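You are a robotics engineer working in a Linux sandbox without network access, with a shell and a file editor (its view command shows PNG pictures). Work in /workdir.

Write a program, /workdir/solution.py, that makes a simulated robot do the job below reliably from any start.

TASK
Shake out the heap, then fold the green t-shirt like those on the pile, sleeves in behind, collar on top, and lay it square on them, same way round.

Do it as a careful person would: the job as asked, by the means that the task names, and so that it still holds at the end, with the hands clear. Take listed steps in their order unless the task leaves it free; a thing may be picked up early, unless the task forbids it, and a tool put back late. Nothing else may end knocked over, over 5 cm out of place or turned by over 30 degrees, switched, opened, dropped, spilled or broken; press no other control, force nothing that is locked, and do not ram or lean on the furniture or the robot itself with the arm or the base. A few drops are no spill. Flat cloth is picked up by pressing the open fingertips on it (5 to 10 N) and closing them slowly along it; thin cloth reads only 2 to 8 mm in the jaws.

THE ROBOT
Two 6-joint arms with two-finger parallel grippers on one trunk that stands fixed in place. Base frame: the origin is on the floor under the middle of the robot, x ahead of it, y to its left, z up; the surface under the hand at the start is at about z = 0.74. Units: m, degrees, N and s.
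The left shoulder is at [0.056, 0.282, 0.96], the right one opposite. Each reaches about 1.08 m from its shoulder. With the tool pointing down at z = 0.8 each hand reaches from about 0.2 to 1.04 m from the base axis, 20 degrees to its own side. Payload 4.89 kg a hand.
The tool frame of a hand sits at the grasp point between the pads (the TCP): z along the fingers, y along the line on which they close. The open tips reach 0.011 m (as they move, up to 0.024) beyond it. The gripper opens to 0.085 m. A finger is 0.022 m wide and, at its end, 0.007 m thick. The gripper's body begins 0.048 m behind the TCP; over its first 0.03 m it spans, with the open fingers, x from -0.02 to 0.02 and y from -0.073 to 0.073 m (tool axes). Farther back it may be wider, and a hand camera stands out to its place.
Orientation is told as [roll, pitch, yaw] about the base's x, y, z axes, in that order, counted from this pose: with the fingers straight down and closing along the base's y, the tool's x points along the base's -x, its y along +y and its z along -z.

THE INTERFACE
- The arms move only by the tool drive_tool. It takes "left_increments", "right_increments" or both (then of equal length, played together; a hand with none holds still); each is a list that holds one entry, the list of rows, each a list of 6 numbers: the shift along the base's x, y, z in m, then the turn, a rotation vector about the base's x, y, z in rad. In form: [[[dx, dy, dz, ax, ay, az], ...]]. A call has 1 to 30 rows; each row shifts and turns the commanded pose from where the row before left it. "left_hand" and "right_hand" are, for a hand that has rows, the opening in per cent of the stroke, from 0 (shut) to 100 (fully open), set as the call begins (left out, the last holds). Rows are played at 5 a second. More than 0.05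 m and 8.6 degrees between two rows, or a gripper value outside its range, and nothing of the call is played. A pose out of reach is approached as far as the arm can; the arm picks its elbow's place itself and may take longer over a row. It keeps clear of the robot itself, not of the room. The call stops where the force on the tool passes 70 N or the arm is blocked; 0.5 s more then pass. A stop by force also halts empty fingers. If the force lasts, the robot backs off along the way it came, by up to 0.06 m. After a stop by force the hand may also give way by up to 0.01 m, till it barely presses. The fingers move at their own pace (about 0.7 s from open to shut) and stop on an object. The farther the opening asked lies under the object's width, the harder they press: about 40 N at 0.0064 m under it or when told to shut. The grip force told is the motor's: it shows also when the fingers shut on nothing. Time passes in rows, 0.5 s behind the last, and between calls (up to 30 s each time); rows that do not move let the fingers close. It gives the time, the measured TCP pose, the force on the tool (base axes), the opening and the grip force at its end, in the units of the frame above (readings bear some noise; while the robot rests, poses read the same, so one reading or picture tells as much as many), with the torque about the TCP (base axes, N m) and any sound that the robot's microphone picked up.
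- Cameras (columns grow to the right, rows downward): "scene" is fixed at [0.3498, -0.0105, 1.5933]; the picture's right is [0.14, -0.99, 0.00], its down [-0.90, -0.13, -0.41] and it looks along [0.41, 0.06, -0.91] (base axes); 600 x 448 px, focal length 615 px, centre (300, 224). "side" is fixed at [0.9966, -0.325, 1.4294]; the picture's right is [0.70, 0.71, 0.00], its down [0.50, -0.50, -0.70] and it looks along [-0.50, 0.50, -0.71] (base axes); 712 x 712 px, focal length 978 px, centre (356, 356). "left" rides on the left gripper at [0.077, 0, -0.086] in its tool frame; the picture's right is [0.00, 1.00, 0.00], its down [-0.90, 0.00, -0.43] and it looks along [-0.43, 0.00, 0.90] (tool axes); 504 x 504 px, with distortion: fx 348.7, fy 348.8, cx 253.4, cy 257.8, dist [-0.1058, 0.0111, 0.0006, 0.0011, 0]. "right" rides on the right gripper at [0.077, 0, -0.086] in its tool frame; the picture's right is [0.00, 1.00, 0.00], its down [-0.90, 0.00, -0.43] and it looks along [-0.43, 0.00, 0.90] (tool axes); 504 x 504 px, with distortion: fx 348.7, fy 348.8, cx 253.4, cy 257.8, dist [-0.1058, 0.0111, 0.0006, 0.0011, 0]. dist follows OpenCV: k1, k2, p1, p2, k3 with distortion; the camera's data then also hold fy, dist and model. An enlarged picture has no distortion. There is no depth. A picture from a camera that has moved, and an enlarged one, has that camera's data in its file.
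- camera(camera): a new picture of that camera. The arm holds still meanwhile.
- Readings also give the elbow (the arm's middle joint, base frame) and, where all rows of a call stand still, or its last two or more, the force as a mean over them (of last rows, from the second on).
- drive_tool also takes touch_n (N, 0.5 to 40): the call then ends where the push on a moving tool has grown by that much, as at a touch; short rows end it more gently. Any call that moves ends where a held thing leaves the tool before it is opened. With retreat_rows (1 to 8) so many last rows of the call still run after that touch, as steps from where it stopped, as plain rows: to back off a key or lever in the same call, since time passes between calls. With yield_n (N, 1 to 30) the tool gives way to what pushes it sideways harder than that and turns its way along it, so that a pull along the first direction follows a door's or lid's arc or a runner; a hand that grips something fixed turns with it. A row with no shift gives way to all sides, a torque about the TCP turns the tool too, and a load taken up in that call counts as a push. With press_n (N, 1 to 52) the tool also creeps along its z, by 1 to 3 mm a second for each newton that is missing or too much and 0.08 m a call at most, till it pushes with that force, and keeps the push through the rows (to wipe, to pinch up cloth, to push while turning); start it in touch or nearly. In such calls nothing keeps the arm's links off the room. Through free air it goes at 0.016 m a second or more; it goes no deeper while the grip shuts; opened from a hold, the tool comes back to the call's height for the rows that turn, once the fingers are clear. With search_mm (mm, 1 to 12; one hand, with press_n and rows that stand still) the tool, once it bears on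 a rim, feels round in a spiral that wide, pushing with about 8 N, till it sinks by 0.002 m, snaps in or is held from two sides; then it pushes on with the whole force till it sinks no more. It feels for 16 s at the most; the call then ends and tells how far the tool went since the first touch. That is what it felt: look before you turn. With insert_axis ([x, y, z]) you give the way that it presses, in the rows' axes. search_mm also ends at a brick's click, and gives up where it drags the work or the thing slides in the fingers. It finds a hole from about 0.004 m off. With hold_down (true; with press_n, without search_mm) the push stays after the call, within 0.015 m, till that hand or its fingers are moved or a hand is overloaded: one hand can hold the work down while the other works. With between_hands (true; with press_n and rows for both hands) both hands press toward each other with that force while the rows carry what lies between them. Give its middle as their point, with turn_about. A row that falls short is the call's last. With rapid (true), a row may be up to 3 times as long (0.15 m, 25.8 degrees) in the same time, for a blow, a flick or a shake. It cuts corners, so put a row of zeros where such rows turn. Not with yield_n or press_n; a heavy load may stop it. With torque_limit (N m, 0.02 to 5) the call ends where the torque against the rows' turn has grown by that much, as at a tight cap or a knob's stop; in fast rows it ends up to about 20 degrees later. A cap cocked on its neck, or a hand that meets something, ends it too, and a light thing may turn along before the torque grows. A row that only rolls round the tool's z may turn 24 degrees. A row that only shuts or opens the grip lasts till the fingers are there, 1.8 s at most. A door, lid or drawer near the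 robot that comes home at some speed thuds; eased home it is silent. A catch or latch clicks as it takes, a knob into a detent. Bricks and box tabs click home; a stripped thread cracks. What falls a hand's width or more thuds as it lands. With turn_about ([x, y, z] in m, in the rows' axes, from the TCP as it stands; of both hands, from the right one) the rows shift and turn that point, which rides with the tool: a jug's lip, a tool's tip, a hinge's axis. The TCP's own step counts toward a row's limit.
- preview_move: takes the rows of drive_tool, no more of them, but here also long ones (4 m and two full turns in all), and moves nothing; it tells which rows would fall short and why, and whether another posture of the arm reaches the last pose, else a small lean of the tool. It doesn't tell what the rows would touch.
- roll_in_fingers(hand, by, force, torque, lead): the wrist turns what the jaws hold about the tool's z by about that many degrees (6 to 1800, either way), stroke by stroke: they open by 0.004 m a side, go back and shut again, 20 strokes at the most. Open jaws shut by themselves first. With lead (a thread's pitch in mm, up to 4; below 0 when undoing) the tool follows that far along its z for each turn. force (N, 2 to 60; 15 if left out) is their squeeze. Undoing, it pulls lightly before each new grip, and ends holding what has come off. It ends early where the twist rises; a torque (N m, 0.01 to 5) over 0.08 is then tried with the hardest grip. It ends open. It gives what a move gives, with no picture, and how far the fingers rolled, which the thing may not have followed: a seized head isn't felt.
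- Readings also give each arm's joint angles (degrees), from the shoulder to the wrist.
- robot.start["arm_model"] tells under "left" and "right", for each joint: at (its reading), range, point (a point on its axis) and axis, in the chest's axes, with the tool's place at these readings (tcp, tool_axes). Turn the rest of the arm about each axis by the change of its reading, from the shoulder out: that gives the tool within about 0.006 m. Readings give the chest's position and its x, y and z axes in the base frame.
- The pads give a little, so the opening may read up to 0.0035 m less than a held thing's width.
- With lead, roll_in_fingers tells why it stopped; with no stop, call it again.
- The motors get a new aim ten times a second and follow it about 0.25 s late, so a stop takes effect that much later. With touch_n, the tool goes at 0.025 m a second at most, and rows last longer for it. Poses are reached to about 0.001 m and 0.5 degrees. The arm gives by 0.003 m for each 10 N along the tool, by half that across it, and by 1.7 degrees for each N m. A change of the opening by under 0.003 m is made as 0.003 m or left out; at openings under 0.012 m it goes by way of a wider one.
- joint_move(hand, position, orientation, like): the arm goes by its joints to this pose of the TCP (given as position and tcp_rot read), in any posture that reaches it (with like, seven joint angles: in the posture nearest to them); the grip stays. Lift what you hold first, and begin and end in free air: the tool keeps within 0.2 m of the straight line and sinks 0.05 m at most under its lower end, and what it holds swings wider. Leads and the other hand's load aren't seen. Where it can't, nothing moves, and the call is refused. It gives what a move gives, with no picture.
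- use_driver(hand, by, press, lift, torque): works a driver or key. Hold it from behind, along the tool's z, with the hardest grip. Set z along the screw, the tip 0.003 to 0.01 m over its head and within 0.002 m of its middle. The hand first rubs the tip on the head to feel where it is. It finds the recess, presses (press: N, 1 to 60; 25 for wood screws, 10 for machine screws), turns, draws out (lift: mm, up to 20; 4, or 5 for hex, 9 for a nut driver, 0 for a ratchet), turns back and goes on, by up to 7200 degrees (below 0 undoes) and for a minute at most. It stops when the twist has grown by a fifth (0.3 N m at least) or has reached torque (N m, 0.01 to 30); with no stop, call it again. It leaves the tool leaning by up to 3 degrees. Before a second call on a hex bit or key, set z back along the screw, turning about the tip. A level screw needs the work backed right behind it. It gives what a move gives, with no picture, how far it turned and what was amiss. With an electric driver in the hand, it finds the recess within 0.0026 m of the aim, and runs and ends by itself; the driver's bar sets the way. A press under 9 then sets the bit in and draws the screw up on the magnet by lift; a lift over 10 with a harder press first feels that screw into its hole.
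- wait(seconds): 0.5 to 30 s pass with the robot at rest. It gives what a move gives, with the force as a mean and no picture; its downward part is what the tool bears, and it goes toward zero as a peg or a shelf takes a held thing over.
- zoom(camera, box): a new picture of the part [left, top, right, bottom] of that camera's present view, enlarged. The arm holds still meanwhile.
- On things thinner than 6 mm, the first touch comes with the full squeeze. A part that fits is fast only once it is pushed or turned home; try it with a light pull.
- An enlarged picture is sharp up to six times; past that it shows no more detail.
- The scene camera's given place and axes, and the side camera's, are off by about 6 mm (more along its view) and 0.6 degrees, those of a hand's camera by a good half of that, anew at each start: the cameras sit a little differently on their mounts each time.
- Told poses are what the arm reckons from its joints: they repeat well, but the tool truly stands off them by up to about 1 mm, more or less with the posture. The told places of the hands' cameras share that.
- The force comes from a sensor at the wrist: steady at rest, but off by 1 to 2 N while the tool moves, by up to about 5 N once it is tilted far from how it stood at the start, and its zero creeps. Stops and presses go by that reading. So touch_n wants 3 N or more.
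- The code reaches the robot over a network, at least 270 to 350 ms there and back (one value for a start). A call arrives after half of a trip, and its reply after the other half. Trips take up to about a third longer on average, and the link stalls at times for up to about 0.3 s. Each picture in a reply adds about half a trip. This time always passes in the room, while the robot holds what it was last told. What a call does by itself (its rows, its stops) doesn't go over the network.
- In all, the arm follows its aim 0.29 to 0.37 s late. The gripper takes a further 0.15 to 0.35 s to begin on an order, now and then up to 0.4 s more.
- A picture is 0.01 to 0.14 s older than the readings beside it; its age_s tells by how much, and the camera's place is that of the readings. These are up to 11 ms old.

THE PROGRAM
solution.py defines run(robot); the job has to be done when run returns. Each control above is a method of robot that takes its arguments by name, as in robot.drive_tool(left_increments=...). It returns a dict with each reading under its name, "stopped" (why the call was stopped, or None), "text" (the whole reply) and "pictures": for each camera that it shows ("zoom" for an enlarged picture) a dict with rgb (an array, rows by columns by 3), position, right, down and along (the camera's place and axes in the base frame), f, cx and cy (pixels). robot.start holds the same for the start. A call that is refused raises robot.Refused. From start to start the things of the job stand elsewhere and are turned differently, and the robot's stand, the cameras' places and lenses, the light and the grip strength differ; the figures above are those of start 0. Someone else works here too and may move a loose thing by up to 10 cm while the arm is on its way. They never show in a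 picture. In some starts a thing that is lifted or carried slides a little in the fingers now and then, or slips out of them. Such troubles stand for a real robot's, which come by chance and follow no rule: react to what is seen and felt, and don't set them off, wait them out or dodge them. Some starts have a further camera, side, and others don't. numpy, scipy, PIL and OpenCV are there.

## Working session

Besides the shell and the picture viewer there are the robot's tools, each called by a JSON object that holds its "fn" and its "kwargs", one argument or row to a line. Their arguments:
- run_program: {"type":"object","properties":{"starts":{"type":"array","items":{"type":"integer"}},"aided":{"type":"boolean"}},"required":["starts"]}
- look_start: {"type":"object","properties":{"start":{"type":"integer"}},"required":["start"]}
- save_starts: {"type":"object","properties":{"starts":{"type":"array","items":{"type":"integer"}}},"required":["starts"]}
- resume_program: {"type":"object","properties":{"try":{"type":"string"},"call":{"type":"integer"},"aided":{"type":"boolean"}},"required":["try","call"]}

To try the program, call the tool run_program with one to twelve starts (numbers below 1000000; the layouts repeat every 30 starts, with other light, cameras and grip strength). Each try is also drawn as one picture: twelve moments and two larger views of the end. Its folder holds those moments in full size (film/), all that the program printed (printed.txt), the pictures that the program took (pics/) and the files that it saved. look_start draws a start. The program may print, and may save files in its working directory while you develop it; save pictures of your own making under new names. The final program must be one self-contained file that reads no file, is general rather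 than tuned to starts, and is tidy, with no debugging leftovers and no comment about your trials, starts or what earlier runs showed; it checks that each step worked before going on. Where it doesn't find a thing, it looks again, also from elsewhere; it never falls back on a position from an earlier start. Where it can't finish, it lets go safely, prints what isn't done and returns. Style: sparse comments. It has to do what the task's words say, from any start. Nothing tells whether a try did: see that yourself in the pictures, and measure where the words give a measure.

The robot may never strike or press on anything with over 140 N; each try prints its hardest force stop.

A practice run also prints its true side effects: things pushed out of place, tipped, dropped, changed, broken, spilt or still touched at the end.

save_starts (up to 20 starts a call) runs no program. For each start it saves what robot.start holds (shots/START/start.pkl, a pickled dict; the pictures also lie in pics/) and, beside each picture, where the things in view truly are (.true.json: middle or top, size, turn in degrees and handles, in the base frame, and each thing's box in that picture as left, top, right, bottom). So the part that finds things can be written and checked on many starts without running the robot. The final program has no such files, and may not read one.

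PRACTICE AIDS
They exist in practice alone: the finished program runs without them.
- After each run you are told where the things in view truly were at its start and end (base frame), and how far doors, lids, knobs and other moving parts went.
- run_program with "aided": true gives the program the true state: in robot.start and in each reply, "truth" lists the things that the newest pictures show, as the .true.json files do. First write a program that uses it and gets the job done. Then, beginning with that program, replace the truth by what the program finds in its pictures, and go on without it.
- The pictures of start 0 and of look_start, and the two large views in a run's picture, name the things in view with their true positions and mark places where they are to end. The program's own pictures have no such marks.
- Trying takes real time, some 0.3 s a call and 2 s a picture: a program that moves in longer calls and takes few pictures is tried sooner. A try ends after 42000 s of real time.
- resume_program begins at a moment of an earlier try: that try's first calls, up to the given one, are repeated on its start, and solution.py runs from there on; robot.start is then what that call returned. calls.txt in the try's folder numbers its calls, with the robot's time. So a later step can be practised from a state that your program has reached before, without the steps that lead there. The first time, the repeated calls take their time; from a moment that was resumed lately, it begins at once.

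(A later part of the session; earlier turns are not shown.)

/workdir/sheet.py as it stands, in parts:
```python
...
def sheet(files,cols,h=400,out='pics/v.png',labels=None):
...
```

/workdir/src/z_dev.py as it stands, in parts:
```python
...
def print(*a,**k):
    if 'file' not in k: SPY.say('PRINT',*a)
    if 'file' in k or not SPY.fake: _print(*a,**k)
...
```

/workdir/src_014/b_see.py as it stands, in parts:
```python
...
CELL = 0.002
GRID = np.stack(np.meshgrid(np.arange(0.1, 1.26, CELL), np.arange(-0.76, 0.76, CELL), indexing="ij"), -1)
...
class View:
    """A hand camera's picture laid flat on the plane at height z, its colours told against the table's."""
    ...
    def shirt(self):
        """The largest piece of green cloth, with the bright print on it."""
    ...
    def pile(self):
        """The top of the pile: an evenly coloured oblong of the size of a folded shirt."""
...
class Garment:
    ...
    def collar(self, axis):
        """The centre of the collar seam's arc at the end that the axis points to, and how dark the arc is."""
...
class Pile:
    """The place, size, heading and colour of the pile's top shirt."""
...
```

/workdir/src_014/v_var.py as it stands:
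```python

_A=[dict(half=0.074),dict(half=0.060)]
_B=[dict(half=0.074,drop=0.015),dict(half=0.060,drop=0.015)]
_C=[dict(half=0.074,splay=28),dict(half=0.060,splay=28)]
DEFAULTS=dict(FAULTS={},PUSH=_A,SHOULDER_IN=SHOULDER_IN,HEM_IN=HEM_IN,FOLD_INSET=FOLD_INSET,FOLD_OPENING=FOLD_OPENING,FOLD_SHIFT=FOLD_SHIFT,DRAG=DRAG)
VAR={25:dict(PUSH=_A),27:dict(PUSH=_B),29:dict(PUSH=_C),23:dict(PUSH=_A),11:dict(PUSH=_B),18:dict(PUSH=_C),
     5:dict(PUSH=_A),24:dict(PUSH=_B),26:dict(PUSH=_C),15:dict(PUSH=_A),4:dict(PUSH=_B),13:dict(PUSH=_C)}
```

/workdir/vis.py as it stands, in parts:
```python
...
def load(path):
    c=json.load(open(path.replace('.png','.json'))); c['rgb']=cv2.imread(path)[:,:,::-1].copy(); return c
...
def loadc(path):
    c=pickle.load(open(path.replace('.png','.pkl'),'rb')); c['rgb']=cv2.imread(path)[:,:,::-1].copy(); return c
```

```bash
cd /workdir && cat src/c_job.py
```

```text
# ---- Handling ----

PARK = {"left": pose([0.5, 0.42], 1.05), "right": pose([0.5, -0.33], 1.05)}
SEARCH = np.array([[0.66, 0.14], [0.62, -0.28], [0.42, 0.1], [0.4, -0.35], [0.85, 0.2], [0.82, -0.25], [0.65, 0.42]])
UPRIGHT = FREE * [8, 8, 8, 1, 1, 1, 1]
OPEN = 0.085
EMPTY = 0.001
HALF_FINGER = 0.011
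TOLERANCE = 0.025
TIME_LIMIT = 1000
# The shoulders widen while the shirt hangs, so the sides are folded in farther there than at the hem.
SHOULDER_IN = 0.004
HEM_IN = 0.004
FOLD_INSET = 0.02
FOLD_OPENING = 0.06
FOLD_SHIFT = (0.021, 0.015)
DRAG = 0.015
PAT_OPENING = 0.063
PATS = ((0.005, 0.014), (0.012, 0.024))


def look_pose(hand, spot, z, height, yaw):
    """Puts the hand's camera over the spot, as far as the arm reaches, and aims it there."""
    base = BASES[HANDS.index(hand)]
    reach = np.sqrt(0.78 ** 2 - (z + height + 0.156 - base[2]) ** 2) + 0.03
    out = spot - 0.03 * direction(yaw) - base[:2]
    eye = base[:2] + out * min(1, reach / np.linalg.norm(out))
    lean = np.degrees(np.arctan((spot - eye) / height)) - (17 if height > 0.5 else 12) * direction(yaw)
    q = pose(eye, z + height, yaw, lean)
    q[:3] += tool_axes(q) @ [-0.077, 0, 0.086 + TIP]
    return q


def closing_yaw(closing, near=10):
    return near + wrap(heading(closing) - 90 - near, 180)


def reach_along(hand, start, axis, limit):
    """How far from the start a hand gets along the axis within that distance of its base."""
    offset = start - BASES[HANDS.index(hand), :2]
    return np.sqrt(max(0, limit ** 2 - (offset @ left_of(axis)) ** 2)) - offset @ axis


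class Hold:
    """Both hands on the cloth, moved as one: turned about the vertical and tilted forward."""

    def __init__(self, arms, splay=0):
        left, right = arms.poses
        self.at, self.z = (left[:2] + right[:2]) / 2, (left[2] + right[2]) / 2
        self.width, self.turn = np.linalg.norm(left[:2] - right[:2]), wrap(heading(left - right) - 90)
        self.tilt, self.splay, self.yaws = 0, splay, arms.poses[:, 5] - self.turn

    def state(self):
        return np.r_[self.at, self.z, self.width, self.turn, self.tilt]

    def to(self, pace=0.047, rows=0, **goal):
        """The legs that lead to the changed state."""
        begin = self.state()
        vars(self).update(goal)
        count = max(1, int(np.ceil(abs(self.turn - begin[4]) / 20)))
        timing = {"rows": rows / count} if rows else {"pace": pace}
        legs = []
        for x, y, z, width, turn, tilt in np.linspace(begin, self.state(), count + 1)[1:]:
            across = {h: SIDE[h] * direction(turn + 90) for h in HANDS}
            legs.append(timing | {h: (pose([x, y] + width / 2 * across[h], z, yaw + turn,
                                           tilt * direction(turn) - self.splay * across[h]), HELD)
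                                  for h, yaw in zip(HANDS, self.yaws)})
        return legs


class Job:
    def __init__(self, robot):
        self.arms = Arms(robot)
        self.spot = SEARCH[0]
        self.edge = self.pile = self.pile_top = self.body = self.last_lay = None
        self.camera_shift = {h: np.zeros(3) for h in HANDS}
        self.shaken = False
        self.folds = self.misses = 0

    def look(self, hand, spot, z, height, yaw=0):
        other = HANDS[hand == "left"]
        self.arms.move({hand: (look_pose(hand, spot, z, height, yaw), FREE), other: (PARK[other], FREE), "pace": FAST},
                       jaws={hand: OPEN})
        camera = self.arms.picture(hand)
        return View(camera | {"position": camera["position"] + self.camera_shift[hand] * (yaw == 0)}, z)

    def find(self, hand, pick, guess, z, height):
        """Looks, from other places too, till the thing is seen whole."""
        for spot in (guess, *sorted(SEARCH, key=lambda s: np.linalg.norm(s - guess))):
            for _ in range(3):
                thing = pick(self.look(hand, spot, z, height))
                if thing is None:
                    break
                if thing.whole and np.linalg.norm(thing.centre - spot) < 0.12:
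                    return thing
                spot, height = thing.centre, min(0.6, height + 0.05)
        raise Trouble("the %s is not to be seen" % pick.__name__)

    def find_shirt(self):
        shirt = self.find("left", View.shirt, self.spot, TABLE + 0.006 + 0.003 * bool(self.folds), 0.56)
        self.spot = shirt.centre
        return shirt

    def survey(self):
        """Measures the pile and the table's near edge."""
        top = self.find("right", View.pile, SEARCH[1], TABLE + 0.04, 0.55)
        self.edge = top.view.near_edge()
        height = 0.42 + 0.02 * self.misses
        views = [self.look("right", top.centre + [0, shift], top.view.z, height) for shift in (-0.08, 0.08)]
        tops = [view.pile() for view in views]
        if not all(t is not None and t.whole for t in tops):
            raise Trouble("the pile is not to be seen whole")
        z = height_between(*tops)
        top = View(views[1].camera, z).pile() if TABLE + 0.005 < z < TABLE + 0.15 else None
        if top is None:
            raise Trouble("the views of the pile do not agree")
        self.pile = Pile(top)

    def locate_pile(self):
        """Finds the pile anew, with the camera turned both ways so that its mounting error cancels."""
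        self.pile = pile = Pile(self.find("right", View.pile, self.pile.centre, self.pile.z, 0.42))
        tops = [self.look("right", pile.centre, pile.z, 0.4, yaw).pile() for yaw in (-90, 90)]
        if all(top is not None and top.whole for top in tops):
            shift = np.mean([Pile(top).centre for top in tops], 0) - pile.centre
            if np.linalg.norm(shift) > TOLERANCE:
                raise Trouble("the pile has been moved")
            pile.centre += shift
            self.camera_shift["right"][:2] += shift

    def feel_pile(self):
        """The hand's height when its fingertips rest on the pile."""
        arms, q = self.arms, pose(self.pile.centre, self.pile.z + 0.025, heading(self.pile.axis) + 90)
        arms.move({"right": (raised(q, 0.06), LEVEL), "pace": FAST}, {"right": (q, LEVEL)}, jaws={"right": PAT_OPENING})
        arms.nudge({}, 13, jaws={"right": PAT_OPENING}, press_n=3)
        height = arms.at["right"][2]
        arms.move({"right": (raised(q, 0.12), FREE), "pace": FAST})
        if abs(height - self.pile.z) > 0.02:
            raise Trouble("the pile is not felt where it is seen")
        return height

    def clear_of_pile(self):
        """The y from which the table is free to the left of the pile and its board."""
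        pile = self.pile
        return pile.centre[1] + abs(pile.axis) @ [pile.width / 2 + 0.03, pile.length / 2 + 0.02]

    def within_reach(self, wishes, high):
        """The poses, leaning as the arms need it, in which the fingers come down at the wished places."""
        way = [{h: (raised(wishes[h], high + 0.04) if h in wishes else PARK[h], FREE) for h in HANDS},
               {h: (raised(q, high), UPRIGHT) for h, q in wishes.items()}, {h: (q, LEVEL) for h, q in wishes.items()}]
        aims = {h: q for h, q in zip(HANDS, route(self.arms.poses, way)[-1]) if h in wishes}
        if max(np.linalg.norm(q[:3] - wishes[h][:3]) for h, q in aims.items()) > 0.008:
            raise Trouble("the cloth is out of reach")
        return {h: raised(q, HALF_FINGER * np.sin(np.radians(np.hypot(*q[3:5])))) for h, q in aims.items()}

    def pinch(self, wishes, opening, shirt=None, gather=None, least=EMPTY, force=7, high=0.1):
        """Pinches the cloth with each hand at its pose; with a shirt given, first sees that it has not moved."""
        arms, aims = self.arms, self.within_reach(wishes, high)
        idle = {h: (PARK[h], FREE) for h in HANDS if h not in wishes}
        for q in aims.values():
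            q[:2] += 0.006 * q[3:5] / max(np.hypot(*q[3:5]), 10)
        arms.move({h: (raised(q, high), FREE) for h, q in aims.items()} | idle | {"pace": FAST},
                  jaws={h: opening for h in aims})
        for hand, q in aims.items() if shirt is not None else ():
            view = View(arms.picture(hand), shirt.view.z)
            near = view.seen & (np.linalg.norm(GRID - q[:2], axis=-1) < 0.05)
            if (view.green != shirt.cloth)[near].sum() > 0.3 * near.sum():
                raise Trouble("the shirt has been moved")
        for attempt in range(3):
            arms.move(*[{"rows": 3}][:attempt], {h: (raised(q, 0.03), LEVEL) for h, q in aims.items()} | {"pace": 0.06},
                      {h: (raised(q, 0.008), LEVEL) for h, q in aims.items()} | {"rows": 2},
                      jaws={h: opening + 0.008 * attempt for h in aims})
            arms.nudge({h: np.r_[q[:2] - arms.at[h][:2], -0.004] for h, q in aims.items()}, 2, 1, press_n=force)
            shut = {h: 0 for h in aims}
            if gather:
                arms.nudge({h: np.r_[gather[h], 0] for h in aims}, 4, 1, jaws=shut, press_n=force)
            if max(arms.opening(h) for h in aims) > 0.015:
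                arms.nudge({}, 1, jaws=shut, press_n=force)
            aims = {h: q for h, q in aims.items() if arms.opening(h) < (least if attempt == 0 else EMPTY)}
            if not aims:
                return
        raise Trouble("the fingers do not get hold of the cloth")

    def check_grip(self):
        if min(self.arms.opening(h) for h in HANDS) < EMPTY:
            raise Trouble("the cloth slipped out of the fingers")

    def carry(self, *legs):
        self.arms.move(*legs)
        self.check_grip()

    def let_go(self, opening, back=0.0):
        """Opens the hands and takes those that are low out of the cloth, first back along the fingers."""
        out = {h: raised(q, 0.02 if back else 0.07) - np.r_[back * tool_axes(q)[:, 2], 0, 0, 0]
               for h, q in self.arms.at.items() if q[2] < TABLE + 0.2}
        self.arms.move({"rows": 3}, {h: (q, HELD) for h, q in out.items()},
                       {h: (raised(q, 0.1), FREE * [3, 3, 3, 1, 1, 1, 1]) for h, q in out.items()} | {"pace": FAST},
                       jaws={h: opening for h in HANDS})

    def draw_aside(self, hand):
        """Lets the shirt hang from one hand and draws it out on the free part of the table."""
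        arms, other = self.arms, HANDS[hand == "left"]
        x, y = max(self.edge + 0.2, 0.62), self.clear_of_pile() + 0.12
        start, end = np.array([[x, y], [x, y + 0.42]])[::SIDE[hand]]
        q, free = arms.at[hand], arms.at[other]
        arms.move({"rows": 3}, {other: (pose(free, max(free[2], 0.92), free[5], free[3:5]), HELD)},
                  {other: (PARK[other], FREE), "pace": FAST}, jaws={other: OPEN})
        self.folds, self.last_lay, self.spot = 0, None, (start + end) / 2
        arms.move({hand: (pose(q, 1.25, q[5]), FREE), other: (PARK[other], FREE), "pace": 0.07},
                  {hand: (pose(start, 1.25, q[5]), FREE), "pace": 0.07}, {"rows": 3},
                  {hand: (pose(end, TABLE + 0.03, q[5]), HELD)})
        self.let_go(0.045)

    def put_down(self):
        """Frees the hands after a mishap, laying down what one of them still holds."""
        for hand, q in self.arms.at.items():
            if EMPTY < self.arms.opening(hand) < 0.02 and q[2] > TABLE + 0.04:
                return self.draw_aside(hand)
        self.let_go(0.045)

    def take_off_pile(self, shirt):
        """Takes the shirt from the pile by its farthest part there."""
        pile = self.pile
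        places = shirt.points[pile.distance(shirt.points) < -0.025]
        point = places[np.argmax(pile.offsets(places) @ [1, 0.5])]
        self.pinch({"right": pose(point, pile.z + 0.025, heading(pile.axis))}, 0.03)
        self.draw_aside("right")

    def stretch(self, hold):
        """Draws the hands apart till the cloth between them is taut."""
        arms, across = self.arms, np.r_[direction(hold.turn + 90), 0]
        room = max(0, 0.56 - hold.width) / 2
        arms.nudge({h: SIDE[h] * room * across for h in HANDS}, int(room / 0.01) + 1, touch_n=3.3)
        self.check_grip()
        hold.width = np.linalg.norm(arms.at["left"][:3] - arms.at["right"][:3]) - 0.012

    def ends_to_take(self, shirt, hem):
        """Two ends of the cloth, each with the way the fingers are to close."""
        if hem is not None and self.misses < 3:
            across = unit(hem[0] - hem[1])
            reach = shirt.points @ across
            cuts = (reach.max() - 0.025, reach.min() + 0.025)
            return [(shirt.points[abs(reach - cut) < 0.004].mean(0), left_of(across)) for cut in cuts]
        ends = [(tip - 0.006 * outward, outward) for tip, outward in shirt.corners()
                if self.pile.distance(tip) > 0.06 and tip[0] > self.edge + 0.02]
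        pairs = [(a, b) for a, b in itertools.combinations(ends, 2) if np.linalg.norm(a[0] - b[0]) > 0.1]
        if not pairs:
            raise Trouble("the shirt shows no corners to take")
        if self.last_lay is None:
            pairs.sort(key=lambda pair: -np.linalg.norm(pair[0][0] - pair[1][0]))
        else:
            # What hung lowest is a true corner; it is taken with the newer of the last two.
            way, kept = self.last_lay
            pairs = [sorted(pair, key=lambda end: end[0] @ way) for pair in pairs]
            pairs.sort(key=lambda pair: pair[0][0] @ way + np.linalg.norm(pair[1][0] - kept))
        return pairs[self.misses // 2 % len(pairs)]

    def shake_out(self, shirt, hem):
        """Takes the shirt by two ends, shakes it and draws it out on the table, face up if its face is known."""
        ends = self.ends_to_take(shirt, hem)
        left, right = sorted(ends, key=lambda end: -end[0] @ direction(50))
        faces_robot = hem is not None and ((left[0] - right[0]) @ (hem[0] - hem[1]) > 0) == shirt.face_up
        near = 10 + 0.8 * wrap(heading(left[0] - right[0]) - 90) * (hem is not None)
        self.pinch({h: pose(point, TABLE + 0.003, closing_yaw(closing, near))
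                    for h, (point, closing) in zip(HANDS, (left, right))}, 0.042, shirt, high=0.16)
        free = self.clear_of_pile()
        if faces_robot:
            start, turn, way = np.array([max(self.edge + 0.05, 0.5), max(free + 0.27, 0.02)]), 0, direction(0)
        else:
            start, turn, way = np.array([max(self.edge + 0.19, 0.66), max(free + 0.08, 0.02)]), -100, direction(80)
        hold, self.folds, self.last_lay = Hold(self.arms), 0, None
        self.carry(*hold.to(z=0.85), *hold.to(0.07, z=1.0, turn=0.7 * hold.turn),
                   *hold.to(0.07, at=np.array([min(start[0], 0.7), max(start[1], free + 0.1)]), z=1.12, turn=-10))
        self.stretch(hold)
        taut, legs = hold.width, []
        for _ in range(2):
            legs += hold.to(rows=1, z=1.19, width=taut) + [{"rows": 1}]
            legs += hold.to(rows=1, z=1.09, width=0.9 * taut) + [{"rows": 1}]
        self.carry(*legs, *hold.to(rows=4 + abs(turn + 10) / 22, at=start, turn=turn, width=0.92 * taut))
        self.carry(*[leg for run, z in ((0.01, 1.04), (0.31, 0.765)) for leg in hold.to(at=start + run * way, z=z)])
        self.shaken, self.spot = True, start + 0.17 * way
        self.last_lay = way, self.arms.at["left" if left is ends[0] else "right"][:2]
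        self.let_go(0.045)

    def spread(self, shirt, hem):
        """Takes the shirt by its hem's corners and lays it flat, the collar away from the robot."""
        across = unit(hem[0] - hem[1])
        axis, opening = -left_of(across), 0.034
        self.pinch({h: pose(corner - SIDE[h] * (opening / 2 - 0.002) * across + 0.007 * axis, TABLE + 0.003, heading(axis))
                    for h, corner in zip(HANDS, hem)}, opening, shirt,
                   gather={h: -SIDE[h] * (opening / 2 - 0.003) * across for h in HANDS})
        hold, self.last_lay = Hold(self.arms), None
        near = max(self.edge + 0.025, 0.48)
        y = max(self.clear_of_pile() + (0.2 if self.pile.centre[0] < near + 0.145 else 0.24), 0.0)
        far = near + min(0.36, reach_along("right", np.array([near, y - hold.width / 2]), direction(0), 1.01))
        self.carry(*hold.to(at=hold.at + 0.02 * axis, z=0.84),
                   *hold.to(0.07, at=hold.at + 0.06 * axis, z=1.0, turn=0.85 * hold.turn),
                   *hold.to(0.07, at=(3 * hold.at + [far - 0.18, y]) / 4, z=1.15, turn=0.75 * hold.turn, tilt=9),
                   *hold.to(0.07, at=np.array([far - 0.18, y]), z=1.19, turn=0, tilt=35), {"rows": 3})
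        # The swing throws the collar out beyond the hands' reach.
        swing = ((far, 1.19, 3), (far, 1.165, 1), (far - 0.03, 1.08, 1), (far - 0.1, 0.99, 1))
        self.carry(*[leg for x, z, rows in swing for leg in hold.to(rows=rows, at=np.array([x, y]), z=z)],
                   *hold.to(0.07, at=np.array([near + 0.12, y]), z=0.86, tilt=31),
                   *hold.to(at=np.array([near + 0.03, y]), z=0.775, tilt=26),
                   *hold.to(0.03, at=np.array([near, y]), z=0.757, tilt=25))
        self.spot = np.array([near + 0.21, y])
        self.let_go(0.04, back=0.03)

    def is_spread(self, shirt, hem):
        """Whether the shirt lies flat at its full length, square to the robot and clear of the pile."""
        across = hem[0] - hem[1]
        axis = -left_of(unit(across))
        collar, darkness = shirt.collar(axis)
        offset = collar - hem.mean(0)
        return (axis[0] > 0.95 and darkness > 0.02 and offset @ axis > 1.28 * np.linalg.norm(across)
                and abs(offset @ left_of(axis)) < 0.03 and hem[:, 0].min() > self.edge
                and self.pile.distance(shirt.points).min() > 0.01)

    def is_folded(self, shirt):
        """Whether the sides that were folded under run straight beside the collar, with nothing sticking out."""
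        axis = shirt.long_axis()
        collar, darkness = shirt.collar(axis)
        length = -shirt.span(collar, axis)[0]
        if not (shirt.face_up and darkness > 0.015 and axis[0] > 0.9 and length > 1.9 * self.pile.length):
            return False
        levels = np.linspace(0.04, length - 0.025, 12)
        reach = np.array([shirt.span(collar - k * axis, left_of(axis)) for k in levels])[:, ::-1] * [1, -1]
        wished = self.pile.width / 2 - np.interp(levels, [0, length], [SHOULDER_IN, HEM_IN])
        errors = (reach - wished[:, None])[:, :self.folds]
        return -0.045 < errors.sum(1).min() and errors.sum(1).max() < 0.03 and abs(errors).max() < 0.045

    def fold_side(self, shirt, axis):
        """Folds the next side under, sleeve and all: lifts it along the fold line and lays it down outward."""
        side = -1 if self.folds else 1
        collar = shirt.collar(axis)[0]
        waist = collar + (shirt.span(collar, axis)[0] + 0.05) * axis
        edges = shirt.span(waist, left_of(axis))
        if not self.folds:
            self.body = np.ptp(edges)
        waist = waist + (edges[0] + self.body / 2) * left_of(axis)
        outward = side * left_of(unit(collar - waist))
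        half = self.pile.width / 2 - 0.004 * (side > 0)
        shoulder, waist = collar + (half - SHOULDER_IN) * outward, waist + (half - HEM_IN) * outward
        axis = unit(shoulder - waist)
        low, high = shirt.span(waist, axis, 0.01)
        low = max(low + 0.009, (self.edge + 0.012 - waist[0]) / axis[0])
        self.pinch({h: pose(waist + k * axis, TABLE + 0.003, heading(axis)) for h, k in zip(HANDS, (high - 0.014, low))},
                   0.036, shirt)
        grips = dict(self.arms.at)

        def leg(inward, height, tilt, pace):
            return {h: (pose(q[:2] - inward * outward, TABLE + height, q[5], q[3:5] - tilt * outward), HELD)
                    for h, q in grips.items()} | {"pace": pace}

        self.carry(leg(0.02, 0.05, 0, 0.047), leg(0.12, 0.15, 0, 0.047), {"rows": 2}, leg(0.09, 0.13, 8, 0.035),
                   leg(0.04, 0.055, 21, 0.035), leg(-0.003, 0.017, 25, 0.02))
        self.folds += 1
        self.let_go(0.028, back=0.035)

    def stack(self, strip):
        """Picks the strip up where it is to fold, so that it doubles, and lays it on the pile."""
        self.locate_pile()
        pile, top, axis = self.pile, self.feel_pile(), strip.long_axis()
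        fold = strip.collar(axis)[0] - (pile.length + 0.002) * axis
        fold, axis, width = strip.middle_line(fold, axis, np.linspace(-0.16, 0.16, 12))
        across = {h: SIDE[h] * left_of(axis) for h in HANDS}
        self.pinch({h: pose(fold + (width / 2 - FOLD_INSET) * across[h], TABLE + 0.007, heading(axis) - 90 * SIDE[h],
                            -8 * across[h]) for h in HANDS}, FOLD_OPENING, strip, least=0.005, force=8)
        hold, self.folds = Hold(self.arms, splay=18), 0
        tilt = np.clip(300 * (np.linalg.norm(pile.centre - BASES[1, :2]) - 0.365), 0, 30)
        near = pile.centre - (pile.length / 2 - np.interp(tilt, [0, 30], FOLD_SHIFT)) * pile.axis
        far = min(pile.length + DRAG, reach_along("left", near + hold.width / 2 * left_of(pile.axis), pile.axis, 1.085))
        reach = np.linalg.norm(near + far * pile.axis + hold.width / 2 * left_of(pile.axis) - BASES[0, :2])
        far_tilt = min(25, tilt + 10) + np.interp(reach, [1.03, 1.08], [0, 23])
        self.carry(*hold.to(at=hold.at + 0.005 * axis, z=0.8), *hold.to(at=hold.at + 0.01 * axis, z=0.95),
                   *hold.to(z=top + 0.247, tilt=10),
                   *hold.to(at=near + far * pile.axis, z=top + 0.237, turn=heading(pile.axis), tilt=far_tilt), {"rows": 2})
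        self.carry(*hold.to(0.03, at=near + (far - 0.005) * pile.axis, z=top + 0.197),
                   *hold.to(0.03, at=near + (far - 0.04) * pile.axis, z=top + 0.169),
                   *hold.to(0.035, at=near + 0.045 * pile.axis, z=top + 0.055, tilt=0.9 * tilt),
                   *hold.to(0.02, at=near + 0.008 * pile.axis, z=top + 0.031, tilt=tilt))
        self.spot, self.pile_top = pile.centre, top
        self.let_go(0.03 if tilt > 20 else 0.055, back=0.04)

    def pat(self, along, depth):
        """Pushes both sides of the folded shirt inward, to that depth inside the pile's edges."""
        pile = self.pile
        outward = {h: SIDE[h] * left_of(pile.axis) for h in HANDS}
        aims = self.within_reach({h: pose(pile.centre + along * pile.axis + (pile.width / 2 + HALF_FINGER - depth) * outward[h],
                                          self.pile_top + 0.004, heading(pile.axis) - 90 * SIDE[h], -8 * outward[h])
                                  for h in HANDS}, 0.12)

        def leg(out, height, weight, pace):
            return {h: (raised(q, height) + np.r_[out * outward[h], 0, 0, 0, 0], weight) for h, q in aims.items()} | {"pace": pace}

        self.arms.move(leg(depth + 0.045, 0.12, FREE, FAST), jaws={h: PAT_OPENING for h in HANDS})
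        self.arms.move(leg(depth + 0.045, 0.002, LEVEL, 0.05), leg(0.005, 0, LEVEL, 0.014), leg(0, 0, LEVEL, 0.01), {"rows": 1})
        self.arms.move(leg(depth + 0.03, 0.003, LEVEL, 0.02), leg(depth + 0.045, 0.13, UPRIGHT, 0.07))

    def square_up(self):
        """Pats in the sides where they stand out over the pile; returns the shirt as it then lies."""
        pile = self.pile
        for allowed, depth in (*PATS, (np.inf, 0)):
            packet = self.find("right", View.shirt, pile.centre, pile.z + 0.028, 0.42)
            along, across = pile.offsets(packet.points).T
            over = abs(across) - pile.width / 2
            if not allowed < np.percentile(over, 99.5) < 0.05:
                return packet
            self.pat(np.clip(along[over > allowed].mean() - 0.01, -0.05, 0.038), depth)

    def flaw(self, packet):
        """What is amiss with the shirt on the pile, if anything."""
        pile, view = self.pile, packet.view
        low, high = np.percentile(pile.offsets(packet.points), [0.5, 99.5], axis=0)
        collar, darkness = packet.collar(pile.axis)
        bare = view.seen & (np.linalg.norm(view.chroma - pile.colour, axis=-1) < 0.17)
        if abs(high - low - pile.size).max() > TOLERANCE:
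            return "the shirt is not folded to the pile's size"
        if max(abs([high, -low] - pile.size / 2).max(), bare.sum() * CELL ** 2 / 2 / pile.length) > TOLERANCE:
            return "the shirt is off the pile's edges"
        if packet.area < 0.8 * np.prod(high - low):
            return "the shirt is not folded square"
        sides = np.array([packet.span(pile.centre + k * pile.axis, left_of(pile.axis))
                          for k in np.linspace(low[0] + 0.02, high[0] - 0.02, 20)]) * [-1, 1]
        if (sides.max(0) - np.median(sides, 0)).max() > 0.018:
            return "a part of the shirt sticks out"
        if not packet.face_up or darkness < 0.01 or abs(pile.offsets(collar)[1] - (high + low)[1] / 2) > 0.03:
            return "the collar is not in the middle on top"
        return None

    def step(self):
        """Does what the shirt needs next, as the pictures show it; tells whether that was to lay it on the pile."""
        if self.pile is None:
            self.survey()
        shirt = self.find_shirt()
        if (self.pile.distance(shirt.points) < -0.025).any():
            self.take_off_pile(self.find("right", View.shirt, shirt.centre, self.pile.z + 0.02, 0.5))
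            return False
        if self.folds and (self.misses > 2 or not self.is_folded(shirt)):
            self.folds = 0
        if self.folds == 2:
            self.stack(shirt)
            return True
        hem = None if self.folds else shirt.hem()
        axis = shirt.long_axis() if hem is None else -left_of(unit(hem[0] - hem[1]))
        face_up = hem is not None and self.shaken and shirt.face_up
        if self.folds or (face_up and self.misses < 2 and self.is_spread(shirt, hem)):
            self.fold_side(shirt, axis)
        elif face_up and self.misses < 4 and -60 < heading(axis) < 110:
            self.spread(shirt, hem)
        else:
            self.shake_out(shirt, hem)
        return False

    def do(self):
        """Works till the shirt lies neatly on the pile; returns what is left undone, if anything."""
        undone = "the shirt is not folded"
        while self.misses < 10 and self.arms.reading["t"] < TIME_LIMIT:
            try:
                if self.step():
                    undone = self.flaw(self.square_up())
                    if undone is None or self.arms.reading["t"] > TIME_LIMIT / 2:
                        break
                    print("Folding it anew:", undone)
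                    undone = "the shirt is not folded"
                self.misses = 0
            except (Trouble, self.arms.robot.Refused) as trouble:
                print("Trying again:", trouble)
                self.misses += 1
                try:
                    self.put_down()
                except (Trouble, self.arms.robot.Refused):
                    self.arms.nudge({}, 4, jaws={h: OPEN for h in HANDS})
        return undone


def run(robot):
    undone = Job(robot).do()
    print("Done: the shirt lies folded on the pile." if undone is None else "Not done: %s." % undone)
```

```bash
cd /workdir && cat t12.py vis.py src/z_dev.py src/v_var.py build.sh meas.py; export OMP_NUM_THREADS=1; python3 t12.py 'runs/014_*/c*_top[01]_right.png'
```

```text
"""flaw() on recorded end pictures"""
import glob,numpy as np,cv2,sys,pickle,types
from vis import loadc
exec(open('src/a_arm.py').read()+open('src/b_see.py').read()+open('src/c_job.py').read())
for f in sorted(sum([glob.glob(g) for g in sys.argv[1:]],[])):
    d=f.rsplit('/',1)[0]; j=Job.__new__(Job); pile=j.pile=Pile.__new__(Pile); vars(pile).update(pickle.load(open(d+'/pile.pkl','rb')))
    g=View(loadc(f),pile.z+0.028).shirt(); low, high = np.percentile(pile.offsets(g.points), [0.5, 99.5], axis=0)
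    sides = np.array([g.span(pile.centre + k * pile.axis, left_of(pile.axis)) for k in np.linspace(low[0] + 0.02, high[0] - 0.02, 20)]) * [-1, 1]
    print(f[5:],(1e3*(sides.max(0) - np.median(sides, 0))).round(),'over %.0f'%(1e3*np.percentile(abs(pile.offsets(g.points)[:,1])-pile.width/2,99.5)),'fill %.2f'%(g.area/np.prod(high-low)),j.flaw(g))
import numpy as np, cv2
def project(c,P):
    d=P-np.asarray(c['position'])
    z=d@np.asarray(c['along']); z=np.where(z>1e-3,z,np.nan)
    x=d@np.asarray(c['right'])/z; y=d@np.asarray(c['down'])/z
    if 'dist' in c:
        k1,k2,p1,p2,k3=c['dist']; r2=x*x+y*y
        g=1+k1*r2+k2*r2*r2+k3*r2**3
        g=np.where(r2<1.6,g,np.nan)
        x,y=x*g+2*p1*x*y+p2*(r2+2*x*x), y*g+p1*(r2+2*y*y)+2*p2*x*y
    return np.stack([c['cx']+c['f']*x,c['cy']+c.get('fy',c['f'])*y],-1)
def top(c,z=0.74,x0=0.1,x1=1.4,y0=-0.8,y1=0.9,res=0.004):
    xs=np.arange(x1,x0,-res); ys=np.arange(y1,y0,-res)
    X,Y=np.meshgrid(xs,ys,indexing='ij')
    uv=np.nan_to_num(project(c,np.stack([X,Y,np.full_like(X,z)],-1)),nan=-10).astype(np.float32)
    return cv2.remap(c['rgb'],uv[...,0],uv[...,1],cv2.INTER_LINEAR)
import json
def load(path):
    c=json.load(open(path.replace('.png','.json'))); c['rgb']=cv2.imread(path)[:,:,::-1].copy(); return c
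def grid(im,x1,y1,res,step=0.05):
    im=im[:,:,::-1].copy(); H,W=im.shape[:2]
    for x in np.arange(np.floor(x1/step)*step,x1-H*res,-step):
        r=int(round((x1-x)/res)); cv2.line(im,(0,r),(10,r),(0,255,255),1); cv2.putText(im,'%.2f'%x,(12,r+4),0,0.35,(0,255,255),1)
        for y in np.arange(np.floor(y1/step)*step,y1-W*res,-step):
            cv2.circle(im,(int(round((y1-y)/res)),r),1,(0,255,255),-1)
    for y in np.arange(np.floor(y1/step)*step,y1-W*res,-step):
        c=int(round((y1-y)/res)); cv2.line(im,(c,0),(c,10),(0,255,255),1); cv2.putText(im,'%.2f'%y,(c-12,22),0,0.35,(0,255,255),1)
    return im
import pickle
def loadc(path):
    c=pickle.load(open(path.replace('.png','.pkl'),'rb')); c['rgb']=cv2.imread(path)[:,:,::-1].copy(); return c
import inspect, pickle, time
exec(KEYS_SRC)
class Spy:
    def __init__(s,r): s.r=r; s.start=r.start; s.Refused=r.Refused; s.f=open('log.txt','w'); s.n=0; s.pn=0; s.t0=time.time(); s.truth=r.start.get('truth'); s.label=None
    def say(s,*a): print(*a,file=s.f,flush=True)
    def tag(s):
        f=inspect.currentframe().f_back.f_back; out=[]
        while f and f.f_code.co_name not in ('run','main_run'):
            if f.f_code.co_name not in ('play','move','nudge','picture','<listcomp>','<dictcomp>','do','step','find','look','wrapped'): out.append(f.f_code.co_name)
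            f=f.f_back
        return '.'.join(out[::-1])
    def ts(s):
        x=[x for x in s.truth or [] if 'green' in x['name']]
        return '' if not x else '\n      own %s neck %s top %s'%(x[0].get('own_corners'),x[0].get('neck'),x[0].get('top_z'))
    def drive_tool(s,**k):
        L=s.r.drive_tool(**k); s.n+=1; s.truth=L.get('truth'); extra=[l for l in L['text'].split('\n') if l and 'allow a turn' not in l and not l.startswith(('t:','left_','right_','chest','truth')) and not (L['stopped'] and L['stopped'][:30] in l)][:3]; extra=[x[:300] for x in extra]
        n=len((k.get('left_increments') or k.get('right_increments'))[0])
        s.say('%d %s n=%d t=%.1f r=%.0f'%(s.n,s.tag(),n,L['t'],time.time()-s.t0),*['| %s F%s op%.1f'%(measured_pose(L,h).round(3)[:3].tolist()+measured_pose(L,h)[3:].round().astype(int).tolist(),L[h+'_ft_force'],1000*L[h+'_opening']) for h in HANDS],('STOP '+L['stopped'][:110]) if L['stopped'] else '',*extra)
        return L
    def camera(s,camera):
        r=s.r.camera(camera=camera); s.n+=1; s.pn+=1; s.truth=r.get('truth'); p=r['pictures'][camera]; t=s.label or s.tag().split('.')[-1]
        name='c%02d_%s_%s'%(s.pn,t,camera); d={k:v for k,v in p.items() if k!='rgb'}; d['truth']=s.truth
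        pickle.dump(d,open(name+'.pkl','wb')); cv2.imwrite(name+'.png',p['rgb'][:,:,::-1])
        s.say('%d cam'%s.n,name,s.ts()); return r
def labelled(name,label):
    f=getattr(Job,name)
    def wrapped(self,*a,**k):
        out=f(self,*a,**k); STAGE[0]=label(self,*a) if callable(label) else label; return out
    setattr(Job,name,wrapped)
STAGE=['heap']
labelled('shake_out','lay'); labelled('spread','flat'); labelled('fold_side',lambda j,*a:'half' if j.folds==1 else 'strip'); labelled('stack','end'); labelled('put_down','mishap'); labelled('take_off_pile','off')
_fs=Job.find_shirt
def wrapped(self,*a,**k):
    SPY.label=STAGE[0]
    try: return _fs(self,*a,**k)
    finally: SPY.label=None
Job.find_shirt=wrapped
_carry=Job.carry
def wrapped(self,*legs):
    name=inspect.currentframe().f_back.f_code.co_name; COUNT[name]=COUNT.get(name,0)+1
    f=FAULTS.get((name,COUNT[name]))
    if f:
        hands,part=f; SPY.say('FAULT',name,f); poses=route(self.arms.poses,legs); k=max(1,int(part*len(poses)))
        self.arms.play(poses[:k+1],{}); self.arms.play(poses[k:k+1].repeat(5,0),{h:0.04 for h in hands}); self.arms.play(poses[k:k+1].repeat(5,0),{h:0 for h in hands})
        if k+1<len(poses): self.arms.play(poses[k:],{})
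        return self.check_grip()
    return _carry(self,*legs)
Job.carry=wrapped
_flaw=Job.flaw
def wrapped(self,packet):
    COUNT['flaw']=COUNT.get('flaw',0)+1; out=_flaw(self,packet); pile=self.pile
    low,high=np.percentile(pile.offsets(packet.points),[0.5,99.5],axis=0)
    SPY.say('FLAW',out,'size',(1e3*(high-low-pile.size)).round(),'edges',(1e3*([high,-low]-pile.size/2)).round().ravel())
    return 'forced' if ('flaw',COUNT['flaw']) in FAULTS else out
Job.flaw=wrapped
_print=print
def print(*a,**k):
    if 'file' not in k: SPY.say('PRINT',*a)
    if 'file' in k or not SPY.fake: _print(*a,**k)
def run(robot):
    global SPY,COUNT
    SPY=Spy(robot); SPY.no=start_no(robot); STAGE[0]='heap'; COUNT={}; SPY.fake=getattr(robot,'fake',False) is True
    globals().update(DEFAULTS); globals().update(VAR.get(SPY.no,{})); SPY.say(SPY.no,VAR.get(SPY.no))
    try:
        job=Job(SPY); undone=job.do(); print('undone:',undone)
        p=job.pile; SPY.say('pile',p.centre,heading(p.axis),p.z,p.width,p.length,'edge',job.edge,'top',job.pile_top,'shift',job.camera_shift['right']); pickle.dump(vars(p),open('pile.pkl','wb'))
        if not SPY.fake:
            job.arms.move({"right": (pose(p.centre + [-0.2, 0], 0.93, 0, (25, 0)) if job.edge > 0.35 else pose(p.centre + [0.27, 0], 0.93, -160, (-25, 0)), FREE), "pace": FAST})
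            SPY.label='low'; job.arms.picture('right')
    except Exception:
        import traceback; SPY.say(traceback.format_exc())
        if SPY.fake: raise

DEFAULTS=dict(FAULTS={},SHOULDER_IN=SHOULDER_IN,HEM_IN=HEM_IN,FOLD_INSET=FOLD_INSET,FOLD_OPENING=FOLD_OPENING,FOLD_SHIFT=FOLD_SHIFT,DRAG=DRAG)
VAR={}
#!/bin/bash
# build.sh parts... : dev build with logging
{ for p in "$@"; do cat src/$p.py; done; echo; python3 -c "print('KEYS_SRC='+repr(open('keys.py').read()))"; cat src/z_dev.py; } > solution.py
"""meas.py RUN : end states in the true pile's frame"""
import sys,glob,cv2,pickle,numpy as np
from vis import *
from sheet import sheet
import lay
from scipy import ndimage as ndi
def frame(c,pc,yaw,z,half=0.17,res=0.001):
    u=lay.dirv(yaw); v=np.array([-u[1],u[0]]); a=np.arange(half,-half,-res); A,B=np.meshgrid(a,a,indexing='ij')
    P=pc+A[...,None]*u+B[...,None]*v
    uv=np.nan_to_num(project(c,np.concatenate([P,np.full(A.shape+(1,),z)],-1)),nan=-10).astype(np.float32)
    return cv2.remap(c['rgb'],uv[...,0],uv[...,1],cv2.INTER_LINEAR),A,B,u,v
def green(im):
    l=np.log(cv2.GaussianBlur(im.astype(np.float32),(0,0),1)+4); ch=l[...,1:2]-l[...,::2]
    g=(abs(ch-[0.05,0.08]).max(-1)<0.13)&(im[...,1]>60); ch=ch-np.median(ch[g],0)
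    m=ndi.binary_opening((ch[...,0]>0.27)&(ch[...,1]>-0.07),iterations=2); lab,n=ndi.label(m); k=1+np.argmax(np.bincount(lab.ravel())[1:])
    return lab==k
def one(f,z=0.808):
    c=loadc(f); no=int(f.split('_start')[1].split('/')[0]); T={t['name']:t for t in c.get('truth') or []}
    if 'folded blue t-shirt' in T: b=T['folded blue t-shirt']; pc,yaw=np.array(b['centre'][:2]),b['yaw']+90
    else: L=lay.layout(no%30); pc,yaw=L['pc'],L['yaw']
    im,A,B,u,v=frame(c,pc,yaw,z); m=green(im); a,b=A[m],B[m]
    w=lambda lo,hi:(B[m&(A>lo)&(A<hi)].max(),B[m&(A>lo)&(A<hi)].min())
    s='%3d far %+.0f near %+.0f left %+.0f right %+.0f | L %.0f W %.0f | widths %s'%(no,1e3*(a.max()-.1145),1e3*(-a.min()-.1145),1e3*(b.max()-.0945),1e3*(-b.min()-.0945),1e3*np.ptp(a),1e3*np.ptp(b),
        ' '.join('%.0f'%(1e3*np.subtract(*w(k-.005,k+.005))) for k in (.06,.02,-.03,-.09)))
    im=im[:,:,::-1].copy(); px=lambda a,b:(int((0.17-b)*1000),int((0.17-a)*1000))
    cv2.rectangle(im,px(.1145,.0945),px(-.1145,-.0945),(0,0,255),1)
    if 'green t-shirt' in T:
        g=T['green t-shirt']; loc=lambda p:((np.array(p[:2])-pc)@u,(np.array(p[:2])-pc)@v)
        for p in g['corners']: cv2.circle(im,px(*loc(p)),3,(255,0,255),-1)
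        for p in g['own_corners']: cv2.circle(im,px(*loc(p)),3,(255,255,0),-1)
        cv2.circle(im,px(*loc(g['neck'])),3,(0,255,255),-1)
        s+=' | top %.3f open %.2f neck %s corners %s'%(g['top_z'],g['lies_open'],(1e3*np.array(loc(g['neck']))).round().astype(int),[tuple(int(round(1e3*x)) for x in loc(p)) for p in g['corners']])
    print(s); return im,str(no)
if __name__=='__main__':
    fs=sorted(glob.glob(f'runs/{sys.argv[1]}/c*_{sys.argv[2] if len(sys.argv)>2 else "top_right"}.png'),key=lambda f:(int(f.split('_start')[1].split('/')[0]),f))
    out=[one(f) for f in fs]; sheet([o[0][25:-25,25:-25].copy() for o in out],int(sys.argv[3]) if len(sys.argv)>3 else 4,290,labels=[f.split("_start")[1][:-10] for f in fs])
014_start11/c25_top0_right.png [6. 4.] over 11 fill 0.97 None
014_start11/c26_top1_right.png [3. 3.] over 2 fill 0.99 None
014_start13/c25_top0_right.png [14.  3.] over 14 fill 0.95 None
014_start13/c26_top1_right.png [9. 3.] over 8 fill 0.97 None
014_start15/c68_top0_right.png [9. 5.] over 19 fill 0.95 None
014_start15/c69_top1_right.png [6. 3.] over 13 fill 0.97 None
014_start18/c24_top0_right.png [5. 7.] over 11 fill 0.95 None
014_start18/c25_top1_right.png [5. 4.] over 7 fill 0.97 None
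014_start23/c25_top0_right.png [4. 2.] over -6 fill 0.98 None
014_start23/c26_top1_right.png [4. 2.] over -6 fill 0.98 None
014_start24/c26_top0_right.png [6. 2.] over -0 fill 0.96 None
014_start24/c27_top1_right.png [4. 1.] over -4 fill 0.98 None
014_start25/c24_top0_right.png [ 8. 12.] over 8 fill 0.94 None
014_start25/c25_top1_right.png [ 3. 11.] over 2 fill 0.97 None
014_start26/c26_top0_right.png [10.  3.] over 9 fill 0.96 None
014_start26/c27_top1_right.png [6. 3.] over 5 fill 0.85 the collar is not in the middle on top
014_start27/c23_top0_right.png [8. 7.] over 4 fill 0.94 None
014_start27/c24_top1_right.png [7. 7.] over 2 fill 0.95 None
014_start29/c23_top0_right.png [10. 11.] over 14 fill 0.92 None
014_start29/c24_top1_right.png [5. 5.] over 9 fill 0.95 None
014_start4/c23_top0_right.png [6. 5.] over 9 fill 0.95 None
014_start4/c24_top1_right.png [4. 5.] over 2 fill 0.97 None
014_start5/c25_top0_right.png [9. 7.] over 5 fill 0.94 None
014_start5/c26_top1_right.png [6. 3.] over 3 fill 0.95 None
```

View /workdir/runs/014_start26/c27_top1_right.png

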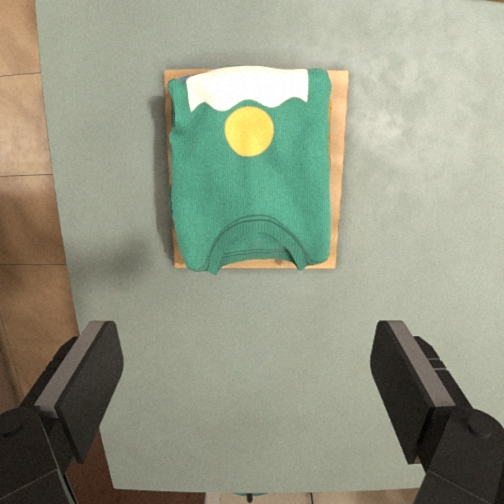

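```bash
cd /workdir && export OMP_NUM_THREADS=1 && cat > t13.py <<'EOF'
import glob,numpy as np,cv2,sys,pickle
from vis import loadc
from sheet import sheet
exec(open('src/a_arm.py').read()+open('src/b_see.py').read()+open('src/c_job.py').read())
ims=[]
for f in sys.argv[1:]:
    d=f.rsplit('/',1)[0]; pile=Pile.__new__(Pile); vars(pile).update(pickle.load(open(d+'/pile.pkl','rb')))
    v=View(loadc(f),pile.z+0.028); g=v.shirt()
    green=ndi.binary_opening(v.green); red=v.light-v.chroma[...,0]
    around = ndi.gaussian_filter(red * green, 10) / (ndi.gaussian_filter(1.0 * green, 10) + 1e-6)
    i,j=((pile.centre-GRID[0,0])/CELL).astype(int); sl=np.s_[i-75:i+75,j-75:j+75]
    c=(red-around)[sl]
    print(f,g.face_up,(g.mask&~green).sum()*CELL**2,g.collar(pile.axis)[1],np.percentile(c[(~green)[sl]&ndi.binary_fill_holes(green)[sl]],[10,50,90]))
    for a in (np.clip(c*150,0,255),green[sl]*255,g.mask[sl]*255): ims.append(cv2.cvtColor(np.ascontiguousarray(a[::-1,::-1]).astype(np.uint8),cv2.COLOR_GRAY2BGR))
sheet(ims,3,300)
EOF
python3 t13.py runs/014_start26/c27_top1_right.png runs/014_start26/c26_top0_right.png runs/014_start24/c27_top1_right.png
```

```text
Traceback (most recent call last):
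  File "/workdir/t13.py", line 13, in <module>
    print(f,g.face_up,(g.mask&~green).sum()*CELL**2,g.collar(pile.axis)[1],np.percentile(c[(~green)[sl]&ndi.binary_fill_holes(green)[sl]],[10,50,90]))
                                                                           ~~~~~~~~~~~~~^^^^^^^^^^^^^^^^^^^^^^^^^^^^^^^^^^^^^^^^^^^^^^^^^^^^^^^^^^^^^
IndexError: index -1 is out of bounds for axis 0 with size 0
```

View /workdir/pics/v.png

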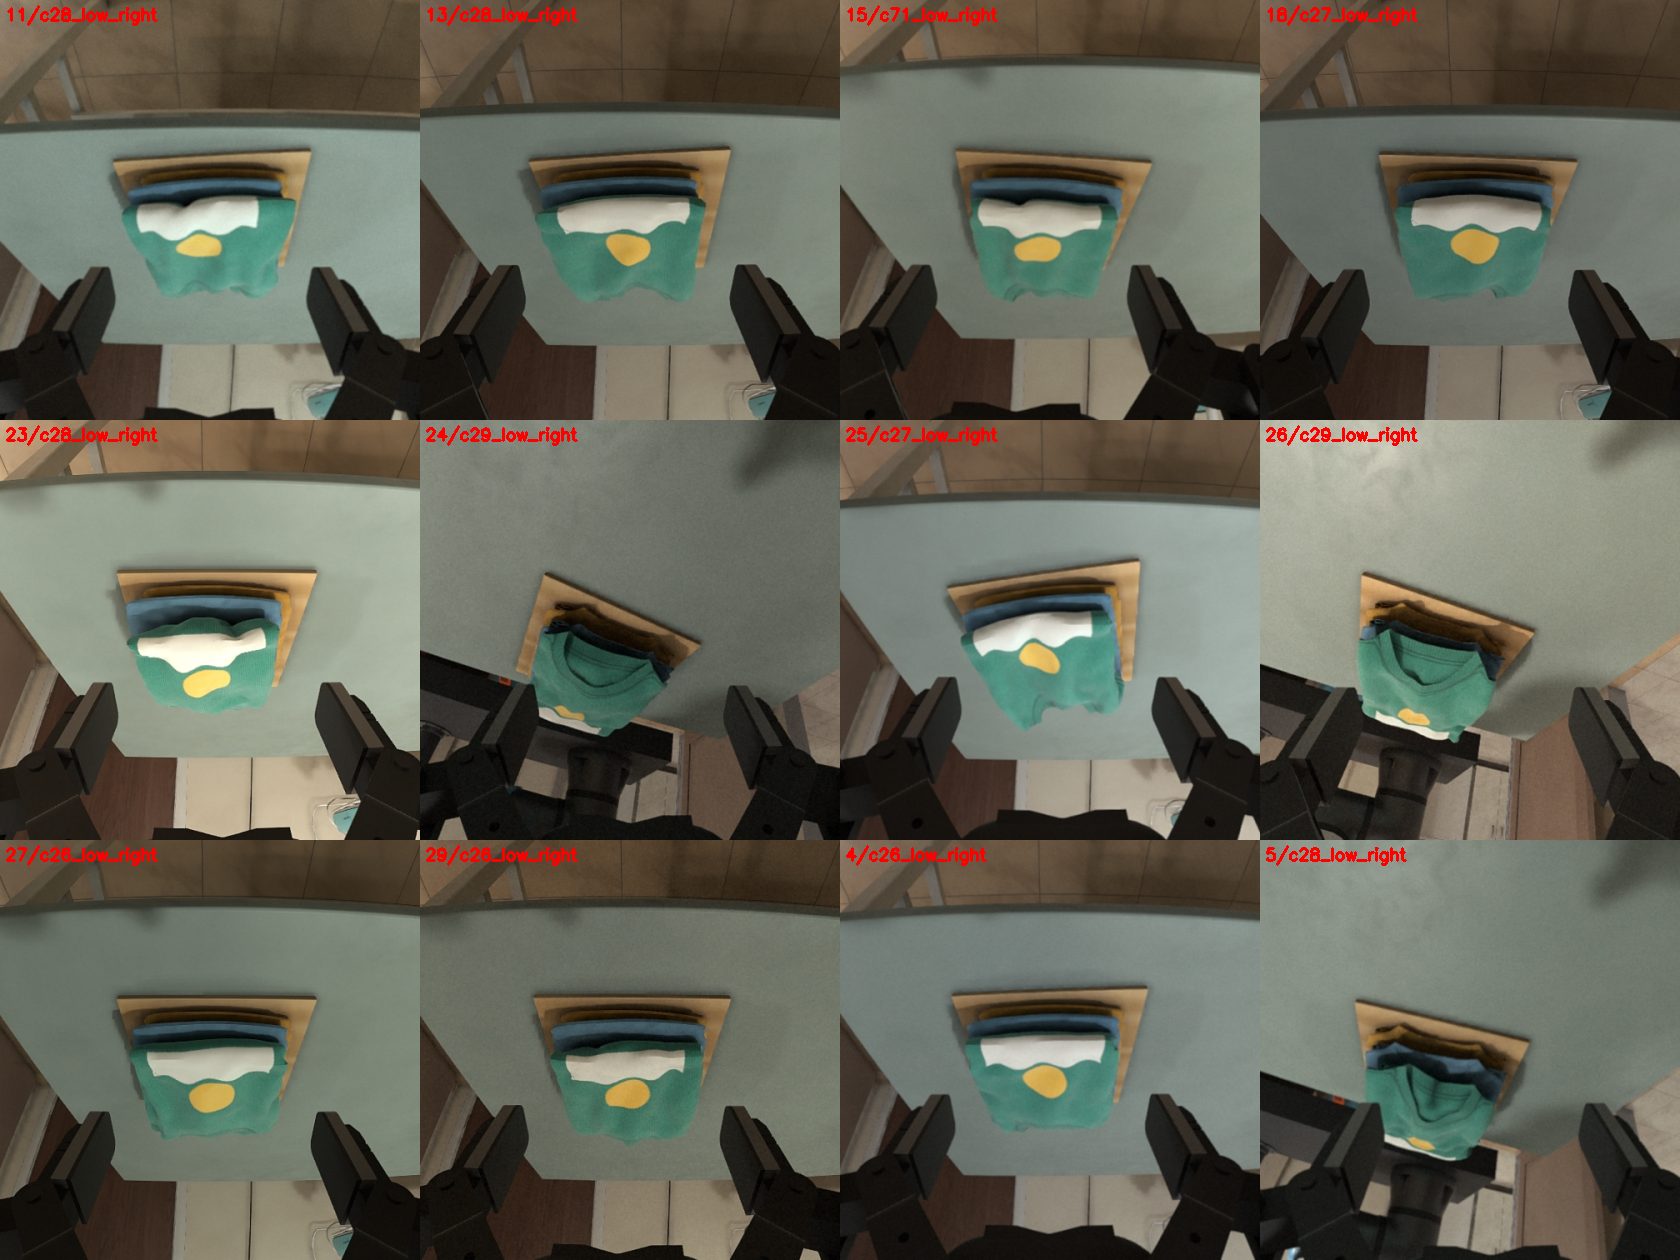

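```bash
cd /workdir && export OMP_NUM_THREADS=1 && sed -i 's/,np.percentile(c\[.*$/,np.percentile(c[25:-25,30:-30],[85,90,95]))/' t13.py && python3 t13.py runs/014_start26/c27_top1_right.png runs/014_start26/c26_top0_right.png runs/014_start24/c27_top1_right.png
```

```text
runs/014_start26/c27_top1_right.png False 0.0016799999999999999 0.036387198 [0.87526017 0.89797775 0.94112619]
runs/014_start26/c26_top0_right.png True 0.006108 0.037168615 [0.93215794 1.00139034 1.04562566]
runs/014_start24/c27_top1_right.png True 0.006304 0.038608246 [1.03040052 1.15429427 1.18955997]
```

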